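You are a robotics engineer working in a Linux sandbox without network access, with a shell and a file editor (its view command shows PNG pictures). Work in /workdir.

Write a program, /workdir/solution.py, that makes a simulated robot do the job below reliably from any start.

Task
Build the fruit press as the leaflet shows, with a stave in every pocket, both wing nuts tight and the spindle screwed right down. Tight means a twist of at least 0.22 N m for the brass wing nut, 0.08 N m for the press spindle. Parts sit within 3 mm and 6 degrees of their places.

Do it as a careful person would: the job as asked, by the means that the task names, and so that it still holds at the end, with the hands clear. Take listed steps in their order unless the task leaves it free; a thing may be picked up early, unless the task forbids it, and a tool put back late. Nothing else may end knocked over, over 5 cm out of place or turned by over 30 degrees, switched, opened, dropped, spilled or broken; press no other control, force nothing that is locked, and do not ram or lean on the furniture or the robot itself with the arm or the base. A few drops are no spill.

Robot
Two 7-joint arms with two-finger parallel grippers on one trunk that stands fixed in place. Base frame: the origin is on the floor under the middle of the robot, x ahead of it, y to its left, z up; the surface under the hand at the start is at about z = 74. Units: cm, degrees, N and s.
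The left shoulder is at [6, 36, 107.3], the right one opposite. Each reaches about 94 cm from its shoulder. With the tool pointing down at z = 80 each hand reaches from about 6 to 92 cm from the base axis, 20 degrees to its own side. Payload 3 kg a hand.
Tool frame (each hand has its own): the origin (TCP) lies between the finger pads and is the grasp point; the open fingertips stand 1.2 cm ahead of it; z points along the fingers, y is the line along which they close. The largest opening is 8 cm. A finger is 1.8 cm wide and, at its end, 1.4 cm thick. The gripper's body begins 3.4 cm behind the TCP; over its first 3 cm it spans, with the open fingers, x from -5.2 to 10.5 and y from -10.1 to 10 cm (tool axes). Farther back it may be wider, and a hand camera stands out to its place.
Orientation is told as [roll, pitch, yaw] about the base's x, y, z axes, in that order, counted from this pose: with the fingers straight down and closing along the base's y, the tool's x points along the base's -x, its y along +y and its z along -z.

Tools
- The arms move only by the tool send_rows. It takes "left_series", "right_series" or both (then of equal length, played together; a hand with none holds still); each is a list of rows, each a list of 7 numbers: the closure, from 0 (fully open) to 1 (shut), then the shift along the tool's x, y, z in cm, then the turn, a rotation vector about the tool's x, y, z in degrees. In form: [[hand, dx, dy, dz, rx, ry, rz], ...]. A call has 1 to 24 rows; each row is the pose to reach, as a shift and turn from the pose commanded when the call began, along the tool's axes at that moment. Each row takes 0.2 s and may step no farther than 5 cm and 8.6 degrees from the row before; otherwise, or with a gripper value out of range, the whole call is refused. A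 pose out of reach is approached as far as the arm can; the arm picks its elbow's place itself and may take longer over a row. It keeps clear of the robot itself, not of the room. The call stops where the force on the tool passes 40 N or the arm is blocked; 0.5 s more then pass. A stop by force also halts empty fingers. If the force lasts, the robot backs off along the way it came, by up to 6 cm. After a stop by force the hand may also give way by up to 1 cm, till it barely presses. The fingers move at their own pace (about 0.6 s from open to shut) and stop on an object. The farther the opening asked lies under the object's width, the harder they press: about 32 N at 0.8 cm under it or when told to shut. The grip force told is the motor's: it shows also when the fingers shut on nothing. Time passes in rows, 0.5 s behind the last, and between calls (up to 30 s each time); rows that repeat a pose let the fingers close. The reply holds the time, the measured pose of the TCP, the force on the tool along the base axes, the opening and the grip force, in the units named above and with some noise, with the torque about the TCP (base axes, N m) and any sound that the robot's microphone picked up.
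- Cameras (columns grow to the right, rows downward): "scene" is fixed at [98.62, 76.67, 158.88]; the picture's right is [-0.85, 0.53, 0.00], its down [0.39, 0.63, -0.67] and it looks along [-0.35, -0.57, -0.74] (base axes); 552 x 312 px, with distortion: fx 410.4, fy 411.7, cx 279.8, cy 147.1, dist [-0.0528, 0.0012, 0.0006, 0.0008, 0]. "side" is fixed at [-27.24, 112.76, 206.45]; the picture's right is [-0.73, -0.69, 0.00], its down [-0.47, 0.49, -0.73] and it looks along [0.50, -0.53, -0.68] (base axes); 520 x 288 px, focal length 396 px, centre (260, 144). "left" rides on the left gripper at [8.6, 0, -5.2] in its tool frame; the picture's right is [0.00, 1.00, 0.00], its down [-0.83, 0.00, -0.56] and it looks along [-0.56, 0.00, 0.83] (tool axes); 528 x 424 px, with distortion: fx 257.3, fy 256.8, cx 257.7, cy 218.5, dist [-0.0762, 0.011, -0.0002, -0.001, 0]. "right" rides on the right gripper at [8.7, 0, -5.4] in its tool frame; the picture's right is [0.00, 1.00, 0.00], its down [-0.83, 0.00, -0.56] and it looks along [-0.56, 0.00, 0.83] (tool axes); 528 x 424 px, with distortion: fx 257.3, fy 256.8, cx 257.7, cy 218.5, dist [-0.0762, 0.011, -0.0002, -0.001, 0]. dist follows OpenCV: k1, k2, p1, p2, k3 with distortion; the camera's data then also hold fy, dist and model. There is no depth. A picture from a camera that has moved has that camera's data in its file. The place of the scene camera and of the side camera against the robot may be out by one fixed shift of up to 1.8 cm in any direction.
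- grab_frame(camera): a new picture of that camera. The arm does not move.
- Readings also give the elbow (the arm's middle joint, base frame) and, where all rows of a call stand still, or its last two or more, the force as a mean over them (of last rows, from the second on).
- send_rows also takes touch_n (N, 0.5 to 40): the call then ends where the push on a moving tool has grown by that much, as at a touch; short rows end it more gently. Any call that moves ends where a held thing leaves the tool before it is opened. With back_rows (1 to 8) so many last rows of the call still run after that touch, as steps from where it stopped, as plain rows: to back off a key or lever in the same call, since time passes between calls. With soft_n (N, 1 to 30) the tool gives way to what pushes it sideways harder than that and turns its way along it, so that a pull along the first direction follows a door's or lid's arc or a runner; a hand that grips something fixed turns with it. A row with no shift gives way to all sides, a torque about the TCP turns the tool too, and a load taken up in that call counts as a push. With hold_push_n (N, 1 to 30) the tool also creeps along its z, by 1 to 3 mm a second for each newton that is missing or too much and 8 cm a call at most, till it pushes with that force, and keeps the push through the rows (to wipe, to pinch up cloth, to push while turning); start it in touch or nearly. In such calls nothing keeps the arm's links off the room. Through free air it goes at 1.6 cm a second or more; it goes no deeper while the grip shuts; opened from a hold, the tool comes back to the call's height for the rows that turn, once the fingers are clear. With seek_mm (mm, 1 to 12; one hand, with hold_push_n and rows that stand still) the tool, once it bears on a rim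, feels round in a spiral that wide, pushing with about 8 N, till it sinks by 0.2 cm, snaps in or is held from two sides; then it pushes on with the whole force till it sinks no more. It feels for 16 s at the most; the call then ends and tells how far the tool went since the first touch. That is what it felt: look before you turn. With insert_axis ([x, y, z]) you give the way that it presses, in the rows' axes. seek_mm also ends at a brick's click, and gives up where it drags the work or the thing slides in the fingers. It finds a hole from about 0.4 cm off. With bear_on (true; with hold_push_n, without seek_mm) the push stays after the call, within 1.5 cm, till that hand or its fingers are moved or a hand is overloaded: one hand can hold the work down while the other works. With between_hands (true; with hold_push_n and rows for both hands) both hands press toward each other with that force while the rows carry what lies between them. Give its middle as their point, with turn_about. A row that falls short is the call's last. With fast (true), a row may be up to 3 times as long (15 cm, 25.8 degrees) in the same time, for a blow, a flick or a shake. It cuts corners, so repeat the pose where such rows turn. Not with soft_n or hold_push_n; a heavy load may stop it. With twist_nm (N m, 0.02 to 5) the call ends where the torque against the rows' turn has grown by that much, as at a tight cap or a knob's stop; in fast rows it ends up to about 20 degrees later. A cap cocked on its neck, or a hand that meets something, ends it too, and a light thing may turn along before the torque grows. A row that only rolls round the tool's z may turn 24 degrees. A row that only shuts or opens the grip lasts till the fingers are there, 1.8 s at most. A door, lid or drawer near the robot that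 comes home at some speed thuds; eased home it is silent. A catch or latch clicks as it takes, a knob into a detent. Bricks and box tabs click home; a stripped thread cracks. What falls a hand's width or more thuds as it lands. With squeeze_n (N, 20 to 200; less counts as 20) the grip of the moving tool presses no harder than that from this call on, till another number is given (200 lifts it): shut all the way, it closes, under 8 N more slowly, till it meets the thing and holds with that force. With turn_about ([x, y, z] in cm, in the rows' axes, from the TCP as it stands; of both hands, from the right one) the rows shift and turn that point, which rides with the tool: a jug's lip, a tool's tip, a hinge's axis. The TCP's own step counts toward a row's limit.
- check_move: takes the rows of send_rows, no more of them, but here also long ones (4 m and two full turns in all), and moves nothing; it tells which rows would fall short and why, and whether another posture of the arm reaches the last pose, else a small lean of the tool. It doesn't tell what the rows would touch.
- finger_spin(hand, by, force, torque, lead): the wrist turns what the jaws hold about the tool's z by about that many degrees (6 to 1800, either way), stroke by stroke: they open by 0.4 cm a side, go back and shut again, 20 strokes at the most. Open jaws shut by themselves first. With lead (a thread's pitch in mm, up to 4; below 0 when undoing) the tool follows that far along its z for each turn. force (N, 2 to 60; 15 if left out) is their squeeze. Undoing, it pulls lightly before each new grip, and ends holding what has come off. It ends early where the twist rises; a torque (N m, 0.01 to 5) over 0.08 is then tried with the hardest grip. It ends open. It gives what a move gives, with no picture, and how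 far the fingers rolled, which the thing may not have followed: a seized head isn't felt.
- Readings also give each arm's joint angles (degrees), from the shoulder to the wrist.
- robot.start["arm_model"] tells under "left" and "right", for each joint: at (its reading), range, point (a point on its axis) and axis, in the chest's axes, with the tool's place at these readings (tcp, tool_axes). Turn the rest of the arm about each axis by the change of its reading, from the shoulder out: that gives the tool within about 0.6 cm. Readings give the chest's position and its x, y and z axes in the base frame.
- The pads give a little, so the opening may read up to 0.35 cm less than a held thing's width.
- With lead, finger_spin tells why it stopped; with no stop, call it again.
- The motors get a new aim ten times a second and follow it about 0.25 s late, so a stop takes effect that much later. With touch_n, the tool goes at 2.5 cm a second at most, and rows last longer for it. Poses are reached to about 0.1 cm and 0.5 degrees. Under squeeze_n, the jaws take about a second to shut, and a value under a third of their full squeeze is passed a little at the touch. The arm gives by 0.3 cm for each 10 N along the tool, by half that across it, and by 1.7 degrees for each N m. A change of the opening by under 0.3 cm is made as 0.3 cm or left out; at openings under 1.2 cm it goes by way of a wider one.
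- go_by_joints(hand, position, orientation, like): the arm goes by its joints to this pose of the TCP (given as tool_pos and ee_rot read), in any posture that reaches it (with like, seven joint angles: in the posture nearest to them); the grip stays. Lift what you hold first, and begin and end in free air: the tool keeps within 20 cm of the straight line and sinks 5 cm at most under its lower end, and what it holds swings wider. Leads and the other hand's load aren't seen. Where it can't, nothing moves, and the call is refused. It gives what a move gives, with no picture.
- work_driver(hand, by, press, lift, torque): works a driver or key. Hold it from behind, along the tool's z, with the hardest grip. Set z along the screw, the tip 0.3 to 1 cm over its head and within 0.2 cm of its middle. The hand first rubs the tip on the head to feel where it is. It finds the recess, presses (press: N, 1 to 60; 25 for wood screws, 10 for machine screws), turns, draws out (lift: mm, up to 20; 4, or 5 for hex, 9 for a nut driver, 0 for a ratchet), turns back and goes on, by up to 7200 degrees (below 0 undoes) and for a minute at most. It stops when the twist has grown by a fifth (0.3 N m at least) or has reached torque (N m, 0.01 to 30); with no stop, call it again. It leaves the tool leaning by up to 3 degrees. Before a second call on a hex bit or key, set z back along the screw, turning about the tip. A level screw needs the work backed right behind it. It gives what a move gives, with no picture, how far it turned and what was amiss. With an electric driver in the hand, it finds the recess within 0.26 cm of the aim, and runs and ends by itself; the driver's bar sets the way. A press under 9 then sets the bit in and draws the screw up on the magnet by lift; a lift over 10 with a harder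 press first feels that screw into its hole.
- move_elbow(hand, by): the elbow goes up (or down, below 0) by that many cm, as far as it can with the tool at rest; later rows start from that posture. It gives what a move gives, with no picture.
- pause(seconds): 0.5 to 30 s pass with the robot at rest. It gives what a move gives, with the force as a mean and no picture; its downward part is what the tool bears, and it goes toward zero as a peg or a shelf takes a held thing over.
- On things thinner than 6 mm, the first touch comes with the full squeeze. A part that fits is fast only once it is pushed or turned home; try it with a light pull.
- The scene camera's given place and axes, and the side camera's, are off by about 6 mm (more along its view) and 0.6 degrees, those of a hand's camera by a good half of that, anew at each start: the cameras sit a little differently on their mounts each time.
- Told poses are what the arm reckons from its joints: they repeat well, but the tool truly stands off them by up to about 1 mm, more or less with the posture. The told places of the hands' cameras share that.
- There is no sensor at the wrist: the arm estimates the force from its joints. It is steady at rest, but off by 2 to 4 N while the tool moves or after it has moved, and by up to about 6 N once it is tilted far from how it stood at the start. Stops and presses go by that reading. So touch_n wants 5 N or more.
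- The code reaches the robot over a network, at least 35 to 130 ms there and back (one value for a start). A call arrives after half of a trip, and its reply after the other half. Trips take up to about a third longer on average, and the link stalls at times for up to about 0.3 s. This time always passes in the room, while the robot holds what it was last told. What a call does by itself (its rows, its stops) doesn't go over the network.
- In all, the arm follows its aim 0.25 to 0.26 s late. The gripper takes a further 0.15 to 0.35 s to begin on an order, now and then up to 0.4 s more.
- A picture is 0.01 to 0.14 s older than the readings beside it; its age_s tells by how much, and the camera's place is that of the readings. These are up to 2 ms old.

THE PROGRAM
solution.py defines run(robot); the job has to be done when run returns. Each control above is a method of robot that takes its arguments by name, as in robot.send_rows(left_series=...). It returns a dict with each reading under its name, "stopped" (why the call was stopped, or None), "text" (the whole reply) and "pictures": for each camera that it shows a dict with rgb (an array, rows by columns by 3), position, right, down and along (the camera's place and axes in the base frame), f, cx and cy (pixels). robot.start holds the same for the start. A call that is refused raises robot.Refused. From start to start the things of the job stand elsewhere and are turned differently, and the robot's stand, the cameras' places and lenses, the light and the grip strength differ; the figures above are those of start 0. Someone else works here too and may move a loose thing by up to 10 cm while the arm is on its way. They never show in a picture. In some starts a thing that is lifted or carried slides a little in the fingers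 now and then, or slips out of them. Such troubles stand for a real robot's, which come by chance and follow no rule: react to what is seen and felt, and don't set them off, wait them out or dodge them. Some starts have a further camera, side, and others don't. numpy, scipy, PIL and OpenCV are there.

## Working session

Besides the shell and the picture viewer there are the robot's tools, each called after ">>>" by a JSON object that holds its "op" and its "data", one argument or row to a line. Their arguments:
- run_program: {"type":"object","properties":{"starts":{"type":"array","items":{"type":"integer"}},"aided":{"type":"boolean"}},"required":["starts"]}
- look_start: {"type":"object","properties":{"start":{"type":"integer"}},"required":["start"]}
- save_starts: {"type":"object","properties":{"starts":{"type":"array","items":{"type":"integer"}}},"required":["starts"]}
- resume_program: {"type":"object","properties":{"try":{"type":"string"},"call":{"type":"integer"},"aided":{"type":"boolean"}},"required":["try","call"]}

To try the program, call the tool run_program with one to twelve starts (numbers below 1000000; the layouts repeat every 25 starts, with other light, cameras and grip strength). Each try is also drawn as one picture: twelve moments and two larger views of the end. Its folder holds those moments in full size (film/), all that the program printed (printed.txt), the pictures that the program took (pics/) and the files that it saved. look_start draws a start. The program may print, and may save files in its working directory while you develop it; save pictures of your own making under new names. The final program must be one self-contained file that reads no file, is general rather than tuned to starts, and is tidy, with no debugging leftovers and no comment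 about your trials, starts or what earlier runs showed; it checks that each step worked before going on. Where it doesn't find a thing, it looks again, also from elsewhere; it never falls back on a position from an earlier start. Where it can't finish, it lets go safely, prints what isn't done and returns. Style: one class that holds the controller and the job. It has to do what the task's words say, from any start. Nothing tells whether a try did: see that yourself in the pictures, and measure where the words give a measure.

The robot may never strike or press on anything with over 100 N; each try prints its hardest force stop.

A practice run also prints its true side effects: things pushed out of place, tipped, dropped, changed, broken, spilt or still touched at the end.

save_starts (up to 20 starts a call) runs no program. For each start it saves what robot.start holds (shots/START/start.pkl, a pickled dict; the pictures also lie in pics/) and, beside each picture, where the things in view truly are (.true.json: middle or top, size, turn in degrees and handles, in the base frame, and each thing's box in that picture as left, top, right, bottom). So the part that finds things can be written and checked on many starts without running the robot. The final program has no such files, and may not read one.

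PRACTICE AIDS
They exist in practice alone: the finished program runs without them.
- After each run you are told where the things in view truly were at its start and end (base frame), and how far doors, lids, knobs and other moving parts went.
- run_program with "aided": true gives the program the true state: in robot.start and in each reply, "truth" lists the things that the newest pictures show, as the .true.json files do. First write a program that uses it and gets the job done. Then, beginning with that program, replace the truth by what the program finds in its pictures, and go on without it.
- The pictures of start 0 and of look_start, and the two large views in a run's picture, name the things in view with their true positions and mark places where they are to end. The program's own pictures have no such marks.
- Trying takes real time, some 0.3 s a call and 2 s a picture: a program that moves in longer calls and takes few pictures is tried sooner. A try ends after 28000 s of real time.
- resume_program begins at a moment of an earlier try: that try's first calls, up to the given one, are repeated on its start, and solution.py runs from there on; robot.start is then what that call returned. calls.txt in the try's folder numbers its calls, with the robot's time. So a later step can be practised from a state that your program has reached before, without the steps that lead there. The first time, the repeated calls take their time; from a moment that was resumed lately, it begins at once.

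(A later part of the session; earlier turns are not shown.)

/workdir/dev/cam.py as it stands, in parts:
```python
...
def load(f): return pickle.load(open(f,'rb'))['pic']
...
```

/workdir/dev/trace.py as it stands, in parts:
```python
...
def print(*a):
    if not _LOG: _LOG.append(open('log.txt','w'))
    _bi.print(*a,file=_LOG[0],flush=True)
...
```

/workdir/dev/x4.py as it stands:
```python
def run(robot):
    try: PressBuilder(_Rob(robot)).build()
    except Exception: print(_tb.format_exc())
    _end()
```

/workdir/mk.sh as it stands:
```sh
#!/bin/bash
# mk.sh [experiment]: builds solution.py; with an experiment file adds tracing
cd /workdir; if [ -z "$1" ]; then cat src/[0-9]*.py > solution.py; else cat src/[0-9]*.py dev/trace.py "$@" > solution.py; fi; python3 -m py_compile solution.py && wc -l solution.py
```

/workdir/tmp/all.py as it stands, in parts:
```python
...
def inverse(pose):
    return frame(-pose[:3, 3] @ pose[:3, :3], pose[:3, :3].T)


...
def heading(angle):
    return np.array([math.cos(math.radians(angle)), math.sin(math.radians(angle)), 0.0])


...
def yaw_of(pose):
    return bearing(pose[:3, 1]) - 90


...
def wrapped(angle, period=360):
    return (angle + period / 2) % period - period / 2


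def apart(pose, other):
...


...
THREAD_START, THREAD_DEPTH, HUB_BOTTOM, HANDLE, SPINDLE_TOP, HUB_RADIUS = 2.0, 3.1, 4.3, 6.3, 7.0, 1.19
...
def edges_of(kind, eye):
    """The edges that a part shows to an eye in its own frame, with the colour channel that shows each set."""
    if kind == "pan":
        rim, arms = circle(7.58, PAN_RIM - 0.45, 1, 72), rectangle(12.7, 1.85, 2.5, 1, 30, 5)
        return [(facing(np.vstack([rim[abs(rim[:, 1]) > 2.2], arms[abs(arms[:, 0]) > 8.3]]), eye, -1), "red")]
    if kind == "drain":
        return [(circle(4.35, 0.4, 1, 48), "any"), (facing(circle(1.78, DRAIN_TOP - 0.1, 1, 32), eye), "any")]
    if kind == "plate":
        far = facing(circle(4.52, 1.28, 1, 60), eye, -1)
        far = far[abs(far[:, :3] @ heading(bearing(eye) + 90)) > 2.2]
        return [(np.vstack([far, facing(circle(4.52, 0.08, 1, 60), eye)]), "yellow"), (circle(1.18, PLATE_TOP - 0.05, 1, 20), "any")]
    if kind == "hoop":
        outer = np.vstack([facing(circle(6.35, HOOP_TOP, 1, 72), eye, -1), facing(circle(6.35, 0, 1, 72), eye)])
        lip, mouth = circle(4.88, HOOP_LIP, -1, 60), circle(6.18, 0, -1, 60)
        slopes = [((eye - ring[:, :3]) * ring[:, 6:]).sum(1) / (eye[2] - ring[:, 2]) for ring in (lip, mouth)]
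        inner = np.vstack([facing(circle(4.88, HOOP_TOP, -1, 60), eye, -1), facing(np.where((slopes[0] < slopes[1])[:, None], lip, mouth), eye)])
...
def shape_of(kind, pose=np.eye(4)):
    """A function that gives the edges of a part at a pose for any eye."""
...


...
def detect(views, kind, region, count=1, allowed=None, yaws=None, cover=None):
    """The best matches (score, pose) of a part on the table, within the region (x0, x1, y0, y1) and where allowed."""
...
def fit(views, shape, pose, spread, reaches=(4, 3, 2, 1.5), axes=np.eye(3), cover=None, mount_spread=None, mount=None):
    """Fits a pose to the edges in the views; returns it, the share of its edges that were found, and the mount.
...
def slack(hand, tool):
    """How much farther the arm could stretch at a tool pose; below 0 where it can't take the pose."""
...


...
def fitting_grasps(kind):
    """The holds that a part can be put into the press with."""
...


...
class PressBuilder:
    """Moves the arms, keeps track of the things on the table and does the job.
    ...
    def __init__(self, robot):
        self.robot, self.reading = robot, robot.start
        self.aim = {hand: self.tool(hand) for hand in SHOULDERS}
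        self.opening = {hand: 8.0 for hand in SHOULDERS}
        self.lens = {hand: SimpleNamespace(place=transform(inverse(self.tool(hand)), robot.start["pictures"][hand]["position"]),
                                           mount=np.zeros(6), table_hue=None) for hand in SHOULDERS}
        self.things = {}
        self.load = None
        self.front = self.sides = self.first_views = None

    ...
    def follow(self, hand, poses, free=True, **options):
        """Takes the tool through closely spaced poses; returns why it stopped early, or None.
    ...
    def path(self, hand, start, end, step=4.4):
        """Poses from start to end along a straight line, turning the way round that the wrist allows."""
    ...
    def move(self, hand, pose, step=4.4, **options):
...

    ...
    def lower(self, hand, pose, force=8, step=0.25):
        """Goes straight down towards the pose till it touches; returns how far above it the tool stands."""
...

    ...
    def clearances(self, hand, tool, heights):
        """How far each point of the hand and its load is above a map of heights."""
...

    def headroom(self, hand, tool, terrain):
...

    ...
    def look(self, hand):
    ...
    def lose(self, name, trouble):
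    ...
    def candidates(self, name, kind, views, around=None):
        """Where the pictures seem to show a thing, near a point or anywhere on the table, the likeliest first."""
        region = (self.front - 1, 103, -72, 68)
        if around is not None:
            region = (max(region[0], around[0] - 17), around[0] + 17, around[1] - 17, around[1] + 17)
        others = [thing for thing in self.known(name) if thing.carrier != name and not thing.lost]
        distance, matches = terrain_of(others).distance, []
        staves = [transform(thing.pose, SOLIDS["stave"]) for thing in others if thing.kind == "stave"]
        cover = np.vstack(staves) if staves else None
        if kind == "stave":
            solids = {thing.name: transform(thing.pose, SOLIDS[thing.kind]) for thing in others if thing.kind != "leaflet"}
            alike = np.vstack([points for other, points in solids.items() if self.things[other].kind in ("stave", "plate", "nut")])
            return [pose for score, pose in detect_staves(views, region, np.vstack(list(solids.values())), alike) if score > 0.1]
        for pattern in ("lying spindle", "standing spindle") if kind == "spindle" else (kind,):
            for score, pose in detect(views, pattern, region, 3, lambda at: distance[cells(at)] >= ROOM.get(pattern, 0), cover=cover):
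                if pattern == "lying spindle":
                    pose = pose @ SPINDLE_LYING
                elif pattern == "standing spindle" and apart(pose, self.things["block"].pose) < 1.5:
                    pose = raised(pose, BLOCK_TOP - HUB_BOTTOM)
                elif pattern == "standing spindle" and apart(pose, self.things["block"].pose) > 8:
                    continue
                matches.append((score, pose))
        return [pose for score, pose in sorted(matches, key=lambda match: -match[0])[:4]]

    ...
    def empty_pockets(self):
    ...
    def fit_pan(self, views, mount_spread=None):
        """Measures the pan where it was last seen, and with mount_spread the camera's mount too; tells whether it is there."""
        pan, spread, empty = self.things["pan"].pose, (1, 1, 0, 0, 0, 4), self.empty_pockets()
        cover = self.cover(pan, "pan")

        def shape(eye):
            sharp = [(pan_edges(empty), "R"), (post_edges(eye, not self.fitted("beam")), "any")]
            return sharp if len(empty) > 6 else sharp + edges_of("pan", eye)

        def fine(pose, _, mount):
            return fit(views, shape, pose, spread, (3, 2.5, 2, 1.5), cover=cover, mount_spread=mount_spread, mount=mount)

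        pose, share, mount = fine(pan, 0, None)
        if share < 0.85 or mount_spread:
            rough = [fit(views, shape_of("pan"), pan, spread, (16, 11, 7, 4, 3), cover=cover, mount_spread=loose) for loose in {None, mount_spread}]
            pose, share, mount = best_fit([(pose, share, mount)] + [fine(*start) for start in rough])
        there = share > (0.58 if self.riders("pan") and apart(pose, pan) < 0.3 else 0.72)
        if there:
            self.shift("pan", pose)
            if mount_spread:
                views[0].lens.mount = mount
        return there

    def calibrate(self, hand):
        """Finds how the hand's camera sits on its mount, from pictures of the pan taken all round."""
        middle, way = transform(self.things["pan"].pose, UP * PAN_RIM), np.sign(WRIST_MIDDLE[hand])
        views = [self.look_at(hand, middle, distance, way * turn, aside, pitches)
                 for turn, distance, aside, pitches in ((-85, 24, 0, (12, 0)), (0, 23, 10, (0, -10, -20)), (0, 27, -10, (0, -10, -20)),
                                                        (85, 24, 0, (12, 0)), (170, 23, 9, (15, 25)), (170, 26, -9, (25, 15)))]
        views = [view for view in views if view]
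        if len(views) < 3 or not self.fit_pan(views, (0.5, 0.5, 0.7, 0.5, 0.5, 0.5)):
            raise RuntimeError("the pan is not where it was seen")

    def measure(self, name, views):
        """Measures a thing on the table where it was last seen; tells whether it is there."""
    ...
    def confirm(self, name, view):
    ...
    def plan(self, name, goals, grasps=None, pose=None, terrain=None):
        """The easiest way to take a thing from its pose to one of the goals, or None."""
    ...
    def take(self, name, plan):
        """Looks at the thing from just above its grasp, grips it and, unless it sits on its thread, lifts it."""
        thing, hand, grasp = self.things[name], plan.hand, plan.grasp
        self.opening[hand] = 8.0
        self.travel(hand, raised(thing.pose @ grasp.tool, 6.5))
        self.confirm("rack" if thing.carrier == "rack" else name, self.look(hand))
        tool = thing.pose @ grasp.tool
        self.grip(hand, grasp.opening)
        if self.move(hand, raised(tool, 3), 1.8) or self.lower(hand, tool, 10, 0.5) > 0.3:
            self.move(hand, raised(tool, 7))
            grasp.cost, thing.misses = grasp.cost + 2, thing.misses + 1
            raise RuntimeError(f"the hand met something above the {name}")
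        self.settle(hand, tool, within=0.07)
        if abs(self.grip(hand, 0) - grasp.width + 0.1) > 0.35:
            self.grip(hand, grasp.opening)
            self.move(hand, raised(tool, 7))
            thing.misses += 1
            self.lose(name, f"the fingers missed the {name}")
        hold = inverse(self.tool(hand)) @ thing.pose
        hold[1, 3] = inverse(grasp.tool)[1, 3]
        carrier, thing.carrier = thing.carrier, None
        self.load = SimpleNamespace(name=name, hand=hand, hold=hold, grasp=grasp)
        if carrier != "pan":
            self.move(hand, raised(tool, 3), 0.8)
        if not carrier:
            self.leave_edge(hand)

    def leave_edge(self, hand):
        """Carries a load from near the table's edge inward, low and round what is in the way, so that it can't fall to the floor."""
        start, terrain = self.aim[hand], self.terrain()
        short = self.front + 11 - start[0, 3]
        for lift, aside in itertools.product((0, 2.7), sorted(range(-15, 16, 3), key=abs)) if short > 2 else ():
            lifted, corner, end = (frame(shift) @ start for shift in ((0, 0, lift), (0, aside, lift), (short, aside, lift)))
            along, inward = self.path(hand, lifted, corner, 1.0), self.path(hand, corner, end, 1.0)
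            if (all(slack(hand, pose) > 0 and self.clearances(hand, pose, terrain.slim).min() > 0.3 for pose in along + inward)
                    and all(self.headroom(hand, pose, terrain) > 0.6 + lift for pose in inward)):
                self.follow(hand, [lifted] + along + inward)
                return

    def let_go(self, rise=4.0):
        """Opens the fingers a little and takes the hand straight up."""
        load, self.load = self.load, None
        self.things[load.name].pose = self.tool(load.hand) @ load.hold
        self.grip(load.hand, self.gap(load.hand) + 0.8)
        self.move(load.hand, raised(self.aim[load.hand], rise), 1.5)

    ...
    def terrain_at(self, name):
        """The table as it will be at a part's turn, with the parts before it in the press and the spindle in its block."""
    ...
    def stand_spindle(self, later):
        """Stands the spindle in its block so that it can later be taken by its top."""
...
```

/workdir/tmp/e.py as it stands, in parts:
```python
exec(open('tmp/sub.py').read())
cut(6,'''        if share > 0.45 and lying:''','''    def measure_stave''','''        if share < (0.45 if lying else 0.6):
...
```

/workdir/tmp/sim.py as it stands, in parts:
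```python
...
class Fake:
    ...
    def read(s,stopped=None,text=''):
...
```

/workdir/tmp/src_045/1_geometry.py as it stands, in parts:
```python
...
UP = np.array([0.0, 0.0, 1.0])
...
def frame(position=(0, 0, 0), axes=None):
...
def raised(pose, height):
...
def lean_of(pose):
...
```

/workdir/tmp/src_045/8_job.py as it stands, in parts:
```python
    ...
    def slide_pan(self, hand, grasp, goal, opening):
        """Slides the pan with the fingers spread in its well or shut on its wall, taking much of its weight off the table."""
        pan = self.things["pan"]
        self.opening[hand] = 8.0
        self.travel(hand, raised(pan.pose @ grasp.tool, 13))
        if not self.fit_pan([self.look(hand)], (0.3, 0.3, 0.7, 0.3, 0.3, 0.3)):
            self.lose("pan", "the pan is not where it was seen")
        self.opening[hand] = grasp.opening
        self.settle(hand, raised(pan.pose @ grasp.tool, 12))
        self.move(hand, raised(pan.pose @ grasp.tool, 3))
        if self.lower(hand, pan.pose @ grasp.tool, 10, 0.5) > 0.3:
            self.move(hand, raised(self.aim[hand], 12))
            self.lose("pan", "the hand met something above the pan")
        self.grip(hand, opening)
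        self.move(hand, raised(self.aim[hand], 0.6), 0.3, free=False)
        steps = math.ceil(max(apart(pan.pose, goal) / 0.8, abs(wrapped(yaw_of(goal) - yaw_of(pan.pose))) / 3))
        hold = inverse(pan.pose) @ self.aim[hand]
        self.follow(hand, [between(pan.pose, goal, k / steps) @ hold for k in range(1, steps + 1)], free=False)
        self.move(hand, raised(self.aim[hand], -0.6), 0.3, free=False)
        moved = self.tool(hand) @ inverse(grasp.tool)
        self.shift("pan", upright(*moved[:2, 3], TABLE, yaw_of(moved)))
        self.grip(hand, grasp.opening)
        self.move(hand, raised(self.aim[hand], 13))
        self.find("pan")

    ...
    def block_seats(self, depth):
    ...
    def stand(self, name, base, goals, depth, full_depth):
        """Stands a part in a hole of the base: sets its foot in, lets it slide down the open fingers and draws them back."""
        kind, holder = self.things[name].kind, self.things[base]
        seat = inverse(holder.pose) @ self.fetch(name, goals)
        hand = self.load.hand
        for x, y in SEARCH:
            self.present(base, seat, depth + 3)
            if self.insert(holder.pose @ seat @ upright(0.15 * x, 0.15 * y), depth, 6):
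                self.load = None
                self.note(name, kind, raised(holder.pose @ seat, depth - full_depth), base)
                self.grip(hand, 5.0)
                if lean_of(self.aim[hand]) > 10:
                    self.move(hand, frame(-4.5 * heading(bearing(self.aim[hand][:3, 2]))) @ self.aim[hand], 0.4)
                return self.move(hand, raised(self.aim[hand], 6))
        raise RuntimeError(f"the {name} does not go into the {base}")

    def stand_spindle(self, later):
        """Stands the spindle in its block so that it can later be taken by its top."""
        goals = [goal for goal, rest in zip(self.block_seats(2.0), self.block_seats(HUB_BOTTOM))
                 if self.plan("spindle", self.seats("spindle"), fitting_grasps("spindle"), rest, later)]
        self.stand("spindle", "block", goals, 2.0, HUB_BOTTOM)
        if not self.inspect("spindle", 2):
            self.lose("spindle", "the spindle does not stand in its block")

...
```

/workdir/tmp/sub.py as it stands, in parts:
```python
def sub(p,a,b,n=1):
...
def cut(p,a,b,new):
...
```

View /workdir/tmp/a.png

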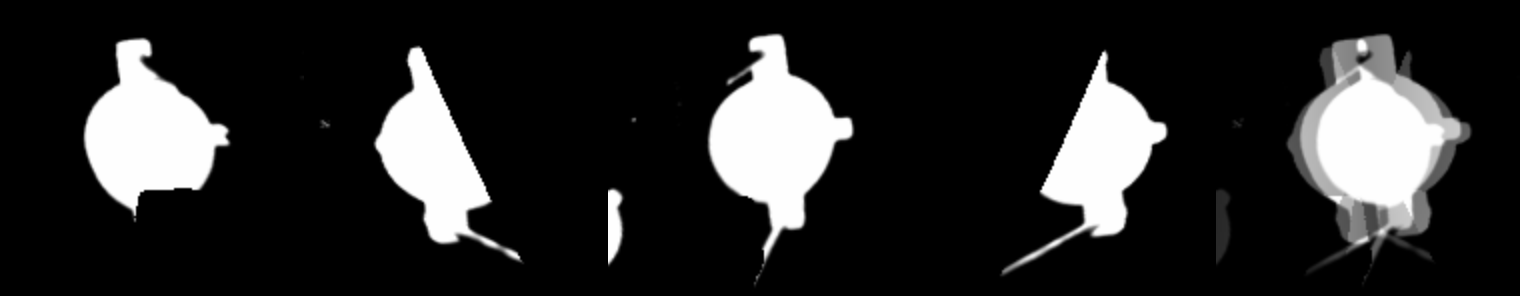

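```bash
cd /workdir && cat > tmp/p2.py <<'E'
exec(open('/workdir/dev/off.py').read())
import re
for R in sorted(glob.glob('runs/04[45]_start*')):
    if not os.path.exists(R+'/state_survey.pkl'): continue
    if int(R.split('start')[1])%int(sys.argv[2])!=int(sys.argv[1]): continue
    b=PressBuilder.__new__(PressBuilder); b.__dict__.update(pickle.load(open(R+'/state_survey.pkl','rb'))); b.load=None
    V=b.first_views
    d=pickle.load(open(R+'/v001_right.pkl','rb')); T=[t for t in (d['truth'] or [])+(pickle.load(open(R+'/v003_left.pkl','rb'))['truth'] or []) if 'pan' in t['name']][0]
    yaw=T['yaw']-180; c=np.array(T['centre'][:2])+1.3*heading(T['yaw']+90)[:2]
    out=[]; t0=time.time()
    for vs in [V]+[[v] for v in V]:
        s,p=detect(vs,'pan',(b.front-1,103,-72,68),1)[0]
        out.append((s,f"{s:.2f} e{np.linalg.norm(p[:2,3]-c):.1f},{wrapped(yaw_of(p)-yaw):.0f}"))
    print(R[5:],max(out)[1],'||',' | '.join(o[1] for o in out),round(time.time()-t0,1),flush=True)
E
(python3 tmp/p2.py 0 2 > tmp/o0.txt &  python3 tmp/p2.py 1 2 > tmp/o1.txt; wait); cat tmp/o0.txt tmp/o1.txt | sort
```

```text
044_start38 0.97 e0.4,1 || 0.93 e0.2,1 | 0.94 e0.1,1 | 0.52 e0.6,1 | 0.97 e0.4,1 | 0.59 e6.6,65 4.2
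044_start39 0.84 e1.2,4 || 0.80 e0.4,0 | 0.70 e1.3,0 | 0.71 e4.4,-8 | 0.77 e2.6,172 | 0.84 e1.2,4 4.1
044_start40 0.96 e0.0,-1 || 0.81 e0.3,-1 | 0.82 e0.7,3 | 0.60 e49.8,71 | 0.96 e0.0,-1 | 0.72 e0.5,179 4.1
044_start41 0.96 e0.8,-2 || 0.93 e0.8,-2 | 0.96 e0.8,-2 | 0.73 e1.3,2 | 0.95 e0.7,-2 | 0.39 e35.3,-98 4.1
044_start42 0.96 e0.7,-0 || 0.76 e0.7,-0 | 0.78 e1.7,-0 | 0.51 e41.0,144 | 0.96 e0.7,-0 | 0.87 e0.4,-0 4.1
044_start43 0.98 e0.9,1 || 0.83 e0.6,1 | 0.97 e0.6,1 | 0.72 e1.3,-3 | 0.98 e0.9,1 | 0.41 e14.0,-39 4.0
044_start44 0.97 e0.7,-1 || 0.83 e0.5,-1 | 0.77 e3.5,19 | 0.56 e12.5,159 | 0.97 e0.7,-1 | 0.92 e0.8,-1 4.2
044_start45 0.95 e0.6,1 || 0.89 e0.4,1 | 0.95 e0.6,1 | 0.51 e1.3,1 | 0.94 e0.7,1 | 0.78 e1.0,1 4.1
044_start46 0.93 e1.6,3 || 0.81 e1.1,-1 | 0.79 e1.3,-1 | 0.93 e1.6,3 | 0.86 e0.8,-1 | 0.59 e10.8,59 4.2
044_start47 0.97 e0.3,-1 || 0.89 e0.0,-1 | 0.85 e0.5,-1 | 0.49 e66.3,-169 | 0.97 e0.3,-1 | 0.87 e0.2,-1 4.2
044_start48 0.97 e0.9,1 || 0.81 e1.1,-3 | 0.94 e0.6,-3 | 0.62 e6.5,-75 | 0.97 e0.9,1 | 0.68 e2.1,-3 4.3
044_start49 0.91 e1.2,1 || 0.82 e1.4,-3 | 0.70 e4.5,13 | 0.69 e8.2,129 | 0.83 e1.1,-3 | 0.91 e1.2,1 4.2
045_start50 0.97 e1.4,-3 || 0.82 e0.9,1 | 0.95 e0.8,1 | 0.49 e61.3,37 | 0.97 e1.4,-3 | 0.85 e1.5,-3 4.3
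045_start51 0.96 e0.6,-0 || 0.77 e0.5,-0 | 0.79 e1.1,-172 | 0.57 e45.5,-140 | 0.96 e0.6,-0 | 0.91 e0.7,-0 4.1
045_start52 0.98 e0.8,0 || 0.94 e0.8,0 | 0.96 e1.0,0 | 0.50 e61.9,84 | 0.98 e0.8,0 | 0.94 e0.5,0 4.4
045_start53 0.98 e0.5,-1 || 0.89 e0.3,-1 | 0.97 e0.6,-1 | 0.58 e10.4,163 | 0.98 e0.5,-1 | 0.41 e5.7,75 4.3
045_start54 0.97 e0.6,1 || 0.85 e0.5,1 | 0.97 e0.6,1 | 0.66 e6.9,-15 | 0.94 e1.0,1 | 0.63 e7.1,29 4.5
045_start55 0.91 e0.7,2 || 0.81 e0.6,2 | 0.91 e0.7,2 | 0.48 e60.8,62 | 0.91 e0.7,2 | 0.54 e4.1,-70 3.2
045_start56 0.93 e1.0,1 || 0.61 e3.5,-15 | 0.82 e1.8,-3 | 0.67 e7.0,-23 | 0.93 e1.0,1 | 0.70 e6.3,-167 4.7
045_start57 0.98 e0.3,-1 || 0.89 e0.5,-1 | 0.85 e1.0,3 | 0.50 e28.8,-85 | 0.98 e0.3,-1 | 0.92 e0.9,-1 4.4
045_start58 0.96 e1.1,-2 || 0.87 e0.9,-2 | 0.77 e2.8,10 | 0.60 e40.4,138 | 0.95 e0.8,-2 | 0.96 e1.1,-2 4.6
045_start59 0.98 e0.2,-3 || 0.82 e1.1,-3 | 0.88 e1.2,-3 | 0.62 e1.9,1 | 0.98 e0.2,-3 | 0.55 e12.4,-31 4.6
045_start60 0.86 e1.1,2 || 0.80 e0.3,2 | 0.71 e5.0,-166 | 0.82 e2.8,-6 | 0.86 e1.1,2 | 0.74 e1.4,6 4.4
045_start61 0.96 e0.8,-2 || 0.86 e0.7,-2 | 0.73 e3.8,10 | 0.50 e49.9,50 | 0.96 e0.8,-2 | 0.95 e1.1,-2 4.4
```

```bash
cd /workdir && cat tmp/sub.py && grep -n "def lean_of" -A3 src/1_geometry.py && grep -n "def apart" -A3 src/1_geometry.py && cat > tmp/ed.py <<'E'
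exec(open('tmp/sub.py').read())
sub(6,'''        for pattern in ("lying spindle", "standing spindle") if kind == "spindle" else (kind,):
''','''        if kind == "pan":
            matches = [match for some in [views] + [[view] for view in views] for match in detect(some, kind, region, cover=cover)]
            return [fit(views, shape_of(kind), pose, (1, 1, 0, 0, 0, 6), (12, 8, 5, 3), cover=cover)[0]
                    for score, pose in sorted(matches, key=lambda match: -match[0])[:3]]
        for pattern in ("lying spindle", "standing spindle") if kind == "spindle" else (kind,):
''')
sub(6,'''        """Measures the pan where it was last seen, and with mount_spread the camera's mount too; tells whether it is there."""
        pan, spread, empty = self.things["pan"].pose, (1, 1, 0, 0, 0, 4), self.empty_pockets()
        cover = self.cover(pan, "pan")
''','''        """Measures the pan where it was last seen, and an uncalibrated camera's mount with it; tells whether it is there."""
        pan, spread, empty = self.things["pan"].pose, (1, 1, 0, 0, 0, 4), self.empty_pockets()
        cover = self.cover(pan, "pan")
        if not mount_spread and not views[0].lens.calibrated:
            mount_spread = (0.3, 0.3, 0.7, 0.3, 0.3, 0.3)
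''')
sub(6,'''            raise RuntimeError("the pan is not where it was seen")

    def measure(''','''            self.lose("pan", "the pan is not where it was seen")
        self.lens[hand].calibrated = True

    def measure(''')
sub(5,'mount=np.zeros(6), table_hue=None)','mount=np.zeros(6), calibrated=False, table_hue=None)')
sub(8,'''        if not self.fit_pan([self.look(hand)], (0.3, 0.3, 0.7, 0.3, 0.3, 0.3)):
            self.lose("pan", "the pan is not where it was seen")
''','''        self.confirm("pan", self.look(hand))
''')
sub(8,'''depth, 6):
                self.load = None
''','''depth, 6):
                if lean_of(self.aim[hand]) < 10:
                    self.lower(hand, raised(self.aim[hand], depth - full_depth - 0.3), 6)
                self.load = None
''')
sub(8,'''        """Stands a part in a hole of the base: sets its foot in, lets it slide down the open fingers and draws them back."""''',
'''        """Stands a part in a hole of the base; a leaning hand only sets its foot in, lets it slide down the fingers and draws back."""''')
cut(8,'''        goals = [goal for goal, rest in zip(self.block_seats(2.0)''','''        self.stand("spindle", "block"''','''        def handy(rest, shifts):
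            return all(self.plan("spindle", self.seats("spindle"), fitting_grasps("spindle"), frame(shift) @ rest, later) for shift in shifts)

        seats, pushed = list(zip(self.block_seats(2.0), self.block_seats(HUB_BOTTOM))), [0.8 * heading(angle) for angle in range(0, 360, 90)]
        goals = [goal for goal, rest in seats if handy(rest, pushed)]
        if not self.plan("spindle", goals):
            goals = [goal for goal, rest in seats if handy(rest, [0 * UP])]
''')
E
python3 tmp/ed.py && grep -n "def stand_spindle" -A16 src/8_job.py
```

```text
def sub(p,a,b,n=1):
    p='/workdir/src/'+[f for f in __import__('os').listdir('/workdir/src') if f.startswith(str(p))][0] if isinstance(p,int) else p
    s=open(p).read(); assert a in s,(p,a); open(p,'w').write(s.replace(a,b) if n==0 else s.replace(a,b,n))
def cut(p,a,b,new):
    p='/workdir/src/'+[f for f in __import__('os').listdir('/workdir/src') if f.startswith(str(p))][0] if isinstance(p,int) else p
    s=open(p).read(); i=s.index(a); j=s.index(b,i+1) if b else len(s); open(p,'w').write(s[:i]+new+s[j:])
86:def lean_of(pose):
87-    return math.degrees(math.acos(min(1.0, abs(pose[2, 2]))))
88-
89-
94:def apart(pose, other):
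95-    return float(np.linalg.norm(pose[:2, 3] - other[:2, 3]))
96-
162:    def stand_spindle(self, later):
163-        """Stands the spindle in its block so that it can later be taken by its top."""
164-        def handy(rest, shifts):
165-            return all(self.plan("spindle", self.seats("spindle"), fitting_grasps("spindle"), frame(shift) @ rest, later) for shift in shifts)
166-
167-        seats, pushed = list(zip(self.block_seats(2.0), self.block_seats(HUB_BOTTOM))), [0.8 * heading(angle) for angle in range(0, 360, 90)]
168-        goals = [goal for goal, rest in seats if handy(rest, pushed)]
169-        if not self.plan("spindle", goals):
170-            goals = [goal for goal, rest in seats if handy(rest, [0 * UP])]
171-        self.stand("spindle", "block", goals, 2.0, HUB_BOTTOM)
172-        if not self.inspect("spindle", 2):
173-            self.lose("spindle", "the spindle does not stand in its block")
174-
175-    def choose_stave(self, name):
176-        """Gives the name to the loose stave that is easiest to have; tells whether that one can go straight into its pocket."""
177-        self.put_back()
178-        loose = sorted((thing for thing in self.known() if thing.kind == "stave" and thing.carrier != "pan"), key=lambda thing: thing.misses)
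```

```bash
cd /workdir && diff -r tmp/src_045 src | head -120
```

```text
diff -r tmp/src_045/5_arms.py src/5_arms.py
13c13
<                                            mount=np.zeros(6), table_hue=None) for hand in SHOULDERS}
---
>                                            mount=np.zeros(6), calibrated=False, table_hue=None) for hand in SHOULDERS}
diff -r tmp/src_045/6_eyes.py src/6_eyes.py
92a93,96
>         if kind == "pan":
>             matches = [match for some in [views] + [[view] for view in views] for match in detect(some, kind, region, cover=cover)]
>             return [fit(views, shape_of(kind), pose, (1, 1, 0, 0, 0, 6), (12, 8, 5, 3), cover=cover)[0]
>                     for score, pose in sorted(matches, key=lambda match: -match[0])[:3]]
201c205
<         """Measures the pan where it was last seen, and with mount_spread the camera's mount too; tells whether it is there."""
---
>         """Measures the pan where it was last seen, and an uncalibrated camera's mount with it; tells whether it is there."""
203a208,209
>         if not mount_spread and not views[0].lens.calibrated:
>             mount_spread = (0.3, 0.3, 0.7, 0.3, 0.3, 0.3)
231c237,238
<             raise RuntimeError("the pan is not where it was seen")
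---
>             self.lose("pan", "the pan is not where it was seen")
>         self.lens[hand].calibrated = True
diff -r tmp/src_045/8_job.py src/8_job.py
85,86c85
<         if not self.fit_pan([self.look(hand)], (0.3, 0.3, 0.7, 0.3, 0.3, 0.3)):
<             self.lose("pan", "the pan is not where it was seen")
---
>         self.confirm("pan", self.look(hand))
146c145
<         """Stands a part in a hole of the base: sets its foot in, lets it slide down the open fingers and draws them back."""
---
>         """Stands a part in a hole of the base; a leaning hand only sets its foot in, lets it slide down the fingers and draws back."""
152a152,153
>                 if lean_of(self.aim[hand]) < 10:
>                     self.lower(hand, raised(self.aim[hand], depth - full_depth - 0.3), 6)
163,164c164,170
<         goals = [goal for goal, rest in zip(self.block_seats(2.0), self.block_seats(HUB_BOTTOM))
<                  if self.plan("spindle", self.seats("spindle"), fitting_grasps("spindle"), rest, later)]
---
>         def handy(rest, shifts):
>             return all(self.plan("spindle", self.seats("spindle"), fitting_grasps("spindle"), frame(shift) @ rest, later) for shift in shifts)
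> 
>         seats, pushed = list(zip(self.block_seats(2.0), self.block_seats(HUB_BOTTOM))), [0.8 * heading(angle) for angle in range(0, 360, 90)]
>         goals = [goal for goal, rest in seats if handy(rest, pushed)]
>         if not self.plan("spindle", goals):
>             goals = [goal for goal, rest in seats if handy(rest, [0 * UP])]
```

```bash
cd /workdir && cat tmp/w3.py && cat > tmp/ed.py <<'E'
exec(open('tmp/sub.py').read())
sub(7,'''        if carrier != "pan":
            self.move(hand, raised(tool, 3), 0.8)
        if not carrier:
            self.leave_edge(hand)
''','''        if carrier != "pan":
            self.move(hand, raised(tool, HUB_BOTTOM + 0.8 if carrier == "block" else 3), 0.8)
        if carrier in (None, "block"):
            self.carry_clear(hand, 9 if carrier else 0)
''')
cut(7,'    def leave_edge','    def let_go','''    def carry_clear(self, hand, off_block):
        """Carries a load low, and round what is in the way, inward from the table's edge and that far off the spindle's block.

        Should it slip later, it then neither falls to the floor nor knocks the block over.
        """
        start, terrain, ways = self.aim[hand], self.terrain(), []
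        for lift, aside, inward in itertools.product((0, 2.7), range(-15, 16, 3), range(0, 16, 2)):
            lifted, corner, end = (frame(shift) @ start for shift in ((0, 0, lift), (0, aside, lift), (inward, aside, lift)))
            if end[0, 3] > self.front + 10 and apart(end, self.things["block"].pose) >= off_block:
                onward = apart(end, self.things["pan"].pose) * bool(off_block)
                ways.append((6 * lift + abs(aside) + 0.7 * (inward + onward), lift, lifted, corner, end))
        for _, lift, lifted, corner, end in sorted(ways, key=lambda way: way[0]):
            if apart(end, start) < 1:
                return
            along, inward = self.path(hand, lifted, corner, 1.0), self.path(hand, corner, end, 1.0)
            if (all(slack(hand, pose) > 0 and self.clearances(hand, pose, terrain.slim).min() > 0.3 for pose in along + inward)
                    and all(self.headroom(hand, pose, terrain) > 0.6 + lift for pose in inward)):
                self.follow(hand, [lifted] + along + inward)
                return

''')
E
python3 tmp/ed.py; ls runs/045_start50/state*
```

```text
exec(open('/workdir/dev/off.py').read())
class Stop(Exception): pass
for r in sorted(glob.glob('runs/04[24]_start*')):
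    b=PressBuilder.__new__(PressBuilder); b.__dict__.update(pickle.load(open(f'{r}/state_prepare_pan.pkl','rb'))); n='spindle'; t=b.things[n]
    if lean_of(t.pose)<45: continue
    P=[]
    def take(name,p): P.append(p); raise Stop
    b.take=take; t0=time.time()
    try: b.stand_spindle(b.terrain_at(n))
    except Stop: pass
    except Exception as e: print(r,'EXC',e); continue
    p=P[0]; t1=time.time()-t0
    tool=t.pose@p.grasp.tool; b.load=SimpleNamespace(name=n,hand=p.hand,hold=inverse(p.grasp.tool),grasp=p.grasp); b.opening[p.hand]=0
    b.reading={p.hand+'_finger_gap':p.grasp.width}; b.aim[p.hand]=raised(tool,3); M=[]
    b.follow=lambda h,w:M.append((w[-1]-b.aim[h])[:3,3].round(1)); b.leave_edge(p.hand)
    g=transform(p.goal,UP*4)
    print(r[5:],f"{tool[0,3]-b.front:.1f} {M[0] if M else '--'} goal edge {g[0]-b.front:.1f} y {g[1]:.0f} lean {lean_of(p.goal):.0f} {t1:.1f}s")
runs/045_start50/state_fastenfirstnut.pkl
runs/045_start50/state_fastensecondnut.pkl
runs/045_start50/state_fastenspindle.pkl
runs/045_start50/state_fit_partbeam.pkl
runs/045_start50/state_fit_partdrain.pkl
runs/045_start50/state_fit_parthoop.pkl
runs/045_start50/state_fit_partplate.pkl
runs/045_start50/state_fit_partstave1.pkl
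runs/045_start50/state_fit_partstave10.pkl
runs/045_start50/state_fit_partstave11.pkl
runs/045_start50/state_fit_partstave12.pkl
runs/045_start50/state_fit_partstave2.pkl
runs/045_start50/state_fit_partstave3.pkl
runs/045_start50/state_fit_partstave4.pkl
runs/045_start50/state_fit_partstave5.pkl
runs/045_start50/state_fit_partstave6.pkl
runs/045_start50/state_fit_partstave7.pkl
runs/045_start50/state_fit_partstave8.pkl
runs/045_start50/state_fit_partstave9.pkl
runs/045_start50/state_lay_out.pkl
runs/045_start50/state_prepare_pan.pkl
runs/045_start50/state_survey.pkl
runs/045_start50/state_withdraw.pkl
```

```bash
cd /workdir && grep -n "carry_clear\|leave_edge" src/*.py dev/*.py; cat > tmp/w3.py <<'E'
exec(open('/workdir/dev/off.py').read())
class Stop(Exception): pass
def load(f):
    b=PressBuilder.__new__(PressBuilder); b.__dict__.update(pickle.load(open(f,'rb'))); return b
def carry(b,p,lift,off):
    t=b.things['spindle']; t.carrier=None
    tool=t.pose@p.grasp.tool; b.load=SimpleNamespace(name='spindle',hand=p.hand,hold=inverse(p.grasp.tool),grasp=p.grasp); b.opening[p.hand]=0
    b.reading={p.hand+'_finger_gap':p.grasp.width}; b.aim[p.hand]=raised(tool,lift); M=[]; t0=time.time()
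    b.follow=lambda h,w:M.append((w[-1]-b.aim[h])[:3,3].round(1)); b.carry_clear(p.hand,off)
    return f"edge {tool[0,3]-b.front:.1f} {M[0] if M else '--'} {time.time()-t0:.1f}s"
for r in sorted(glob.glob('runs/04[45]_start*')):
    if int(r.split('start')[1])%2!=int(sys.argv[1]) or not os.path.exists(f'{r}/state_fastensecondnut.pkl'): continue
    b=load(f'{r}/state_prepare_pan.pkl'); n='spindle'; P=[]; s1='standing'
    def take(name,p): P.append(p); raise Stop
    b.take=take; t0=time.time()
    if lean_of(b.things[n].pose)>45:
        try: b.stand_spindle(b.terrain_at(n))
        except Stop: s1=f"plan {time.time()-t0:.1f}s "+carry(b,P[0],3,0)
        except Exception as e: s1='EXC '+str(e)
    b=load(f'{r}/state_fastensecondnut.pkl'); s2=str(b.things[n].carrier)
    if b.things[n].carrier=='block':
        p=b.plan(n,b.seats(n),fitting_grasps(n)); s2=carry(b,p,HUB_BOTTOM+.8,9)+f" pan {(b.things['pan'].pose-b.things['block'].pose)[:2,3].round()}"
    print(r[5:],s1,'|',s2,flush=True)
E
(python3 tmp/w3.py 0 > tmp/o0.txt &  python3 tmp/w3.py 1 > tmp/o1.txt; wait); cat tmp/o0.txt tmp/o1.txt | sort
```

```text
src/7_handling.py:49:            self.carry_clear(hand, 9 if carrier else 0)
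src/7_handling.py:51:    def carry_clear(self, hand, off_block):
044_start38 plan 0.5s edge 3.2 [ 8.  -6.   2.7] 0.2s | edge 10.2 [10.  0.  0.] 0.1s pan [ 0. 22.]
044_start39 plan 0.2s edge 10.9 -- 0.0s | edge 10.4 [0. 9. 0.] 0.0s pan [ 4. 22.]
044_start40 plan 0.6s edge 4.8 [  6.  -12.    2.7] 0.4s | edge 13.6 [0. 9. 0.] 0.0s pan [ 2. 26.]
044_start41 standing | None
044_start42 plan 0.6s edge 7.0 -- 0.7s | edge 10.4 [0. 9. 0.] 0.0s pan [ 8. 21.]
044_start43 plan 0.5s edge 3.1 [ 8. -9.  0.] 0.1s | None
044_start44 plan 0.5s edge 12.5 -- 0.0s | edge 20.4 [10. -3.  0.] 0.1s pan [-3. 20.]
044_start45 plan 0.2s edge 6.2 [ 4. -3.  0.] 0.0s | edge 10.3 [10. -3.  0.] 0.1s pan [ 2. 23.]
044_start46 plan 0.2s edge 6.6 [4. 0. 0.] 0.0s | edge 10.1 [10.  0.  0.] 0.1s pan [-1. 23.]
044_start47 plan 0.6s edge 8.9 [2. 0. 0.] 0.0s | edge 9.9 [10.  0.  0.] 0.1s pan [ 1. 26.]
044_start48 plan 0.2s edge 5.4 [6. 0. 0.] 0.0s | edge 10.2 [10.  0.  0.] 0.0s pan [14. 23.]
044_start49 plan 0.5s edge 2.8 [  8.  -15.    2.7] 0.4s | edge 10.6 [10. -3.  0.] 0.1s pan [ 3. 21.]
045_start50 plan 0.6s edge 10.8 -- 0.0s | edge 12.8 [0. 9. 0.] 0.0s pan [ 2. 25.]
045_start51 plan 0.2s edge 14.2 -- 0.0s | edge 12.4 -- 0.6s pan [-0. 17.]
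045_start52 plan 0.5s edge 9.1 -- 0.7s | edge 9.7 [2. 9. 0.] 0.0s pan [ 5. 24.]
045_start53 plan 0.5s edge 3.0 [ 8. -6.  0.] 0.1s | edge 10.0 [10.  0.  0.] 0.1s pan [ 7. 27.]
045_start54 plan 0.8s edge 7.1 [4. 0. 0.] 0.0s | edge 10.3 [0. 9. 0.] 0.0s pan [12. 26.]
045_start55 plan 0.8s edge 14.6 -- 0.0s | edge 10.4 [0. 9. 0.] 0.0s pan [ 8. 29.]
045_start57 plan 0.6s edge 2.3 [ 8. -9.  0.] 0.1s | edge 9.9 [ 8. -6.  0.] 0.2s pan [ 3. 19.]
045_start58 plan 0.5s edge 10.4 -- 0.0s | edge 10.0 [0. 9. 0.] 0.0s pan [ 2. 24.]
045_start59 plan 0.6s edge 4.6 [  6.  -12.    2.7] 0.3s | edge 13.6 [0. 9. 0.] 0.0s pan [ 6. 24.]
045_start60 plan 0.5s edge 2.5 [ 8. -6.  0.] 0.0s | edge 9.9 [10. -3.  0.] 0.1s pan [ 2. 21.]
045_start61 plan 0.4s edge 3.8 [  8.  -12.    2.7] 0.3s | None
```

```bash
cd /workdir && ./mk.sh dev/x4.py && rm -rf tmp/src_048 && cp -r src tmp/src_048
```

```text
1944 solution.py
```

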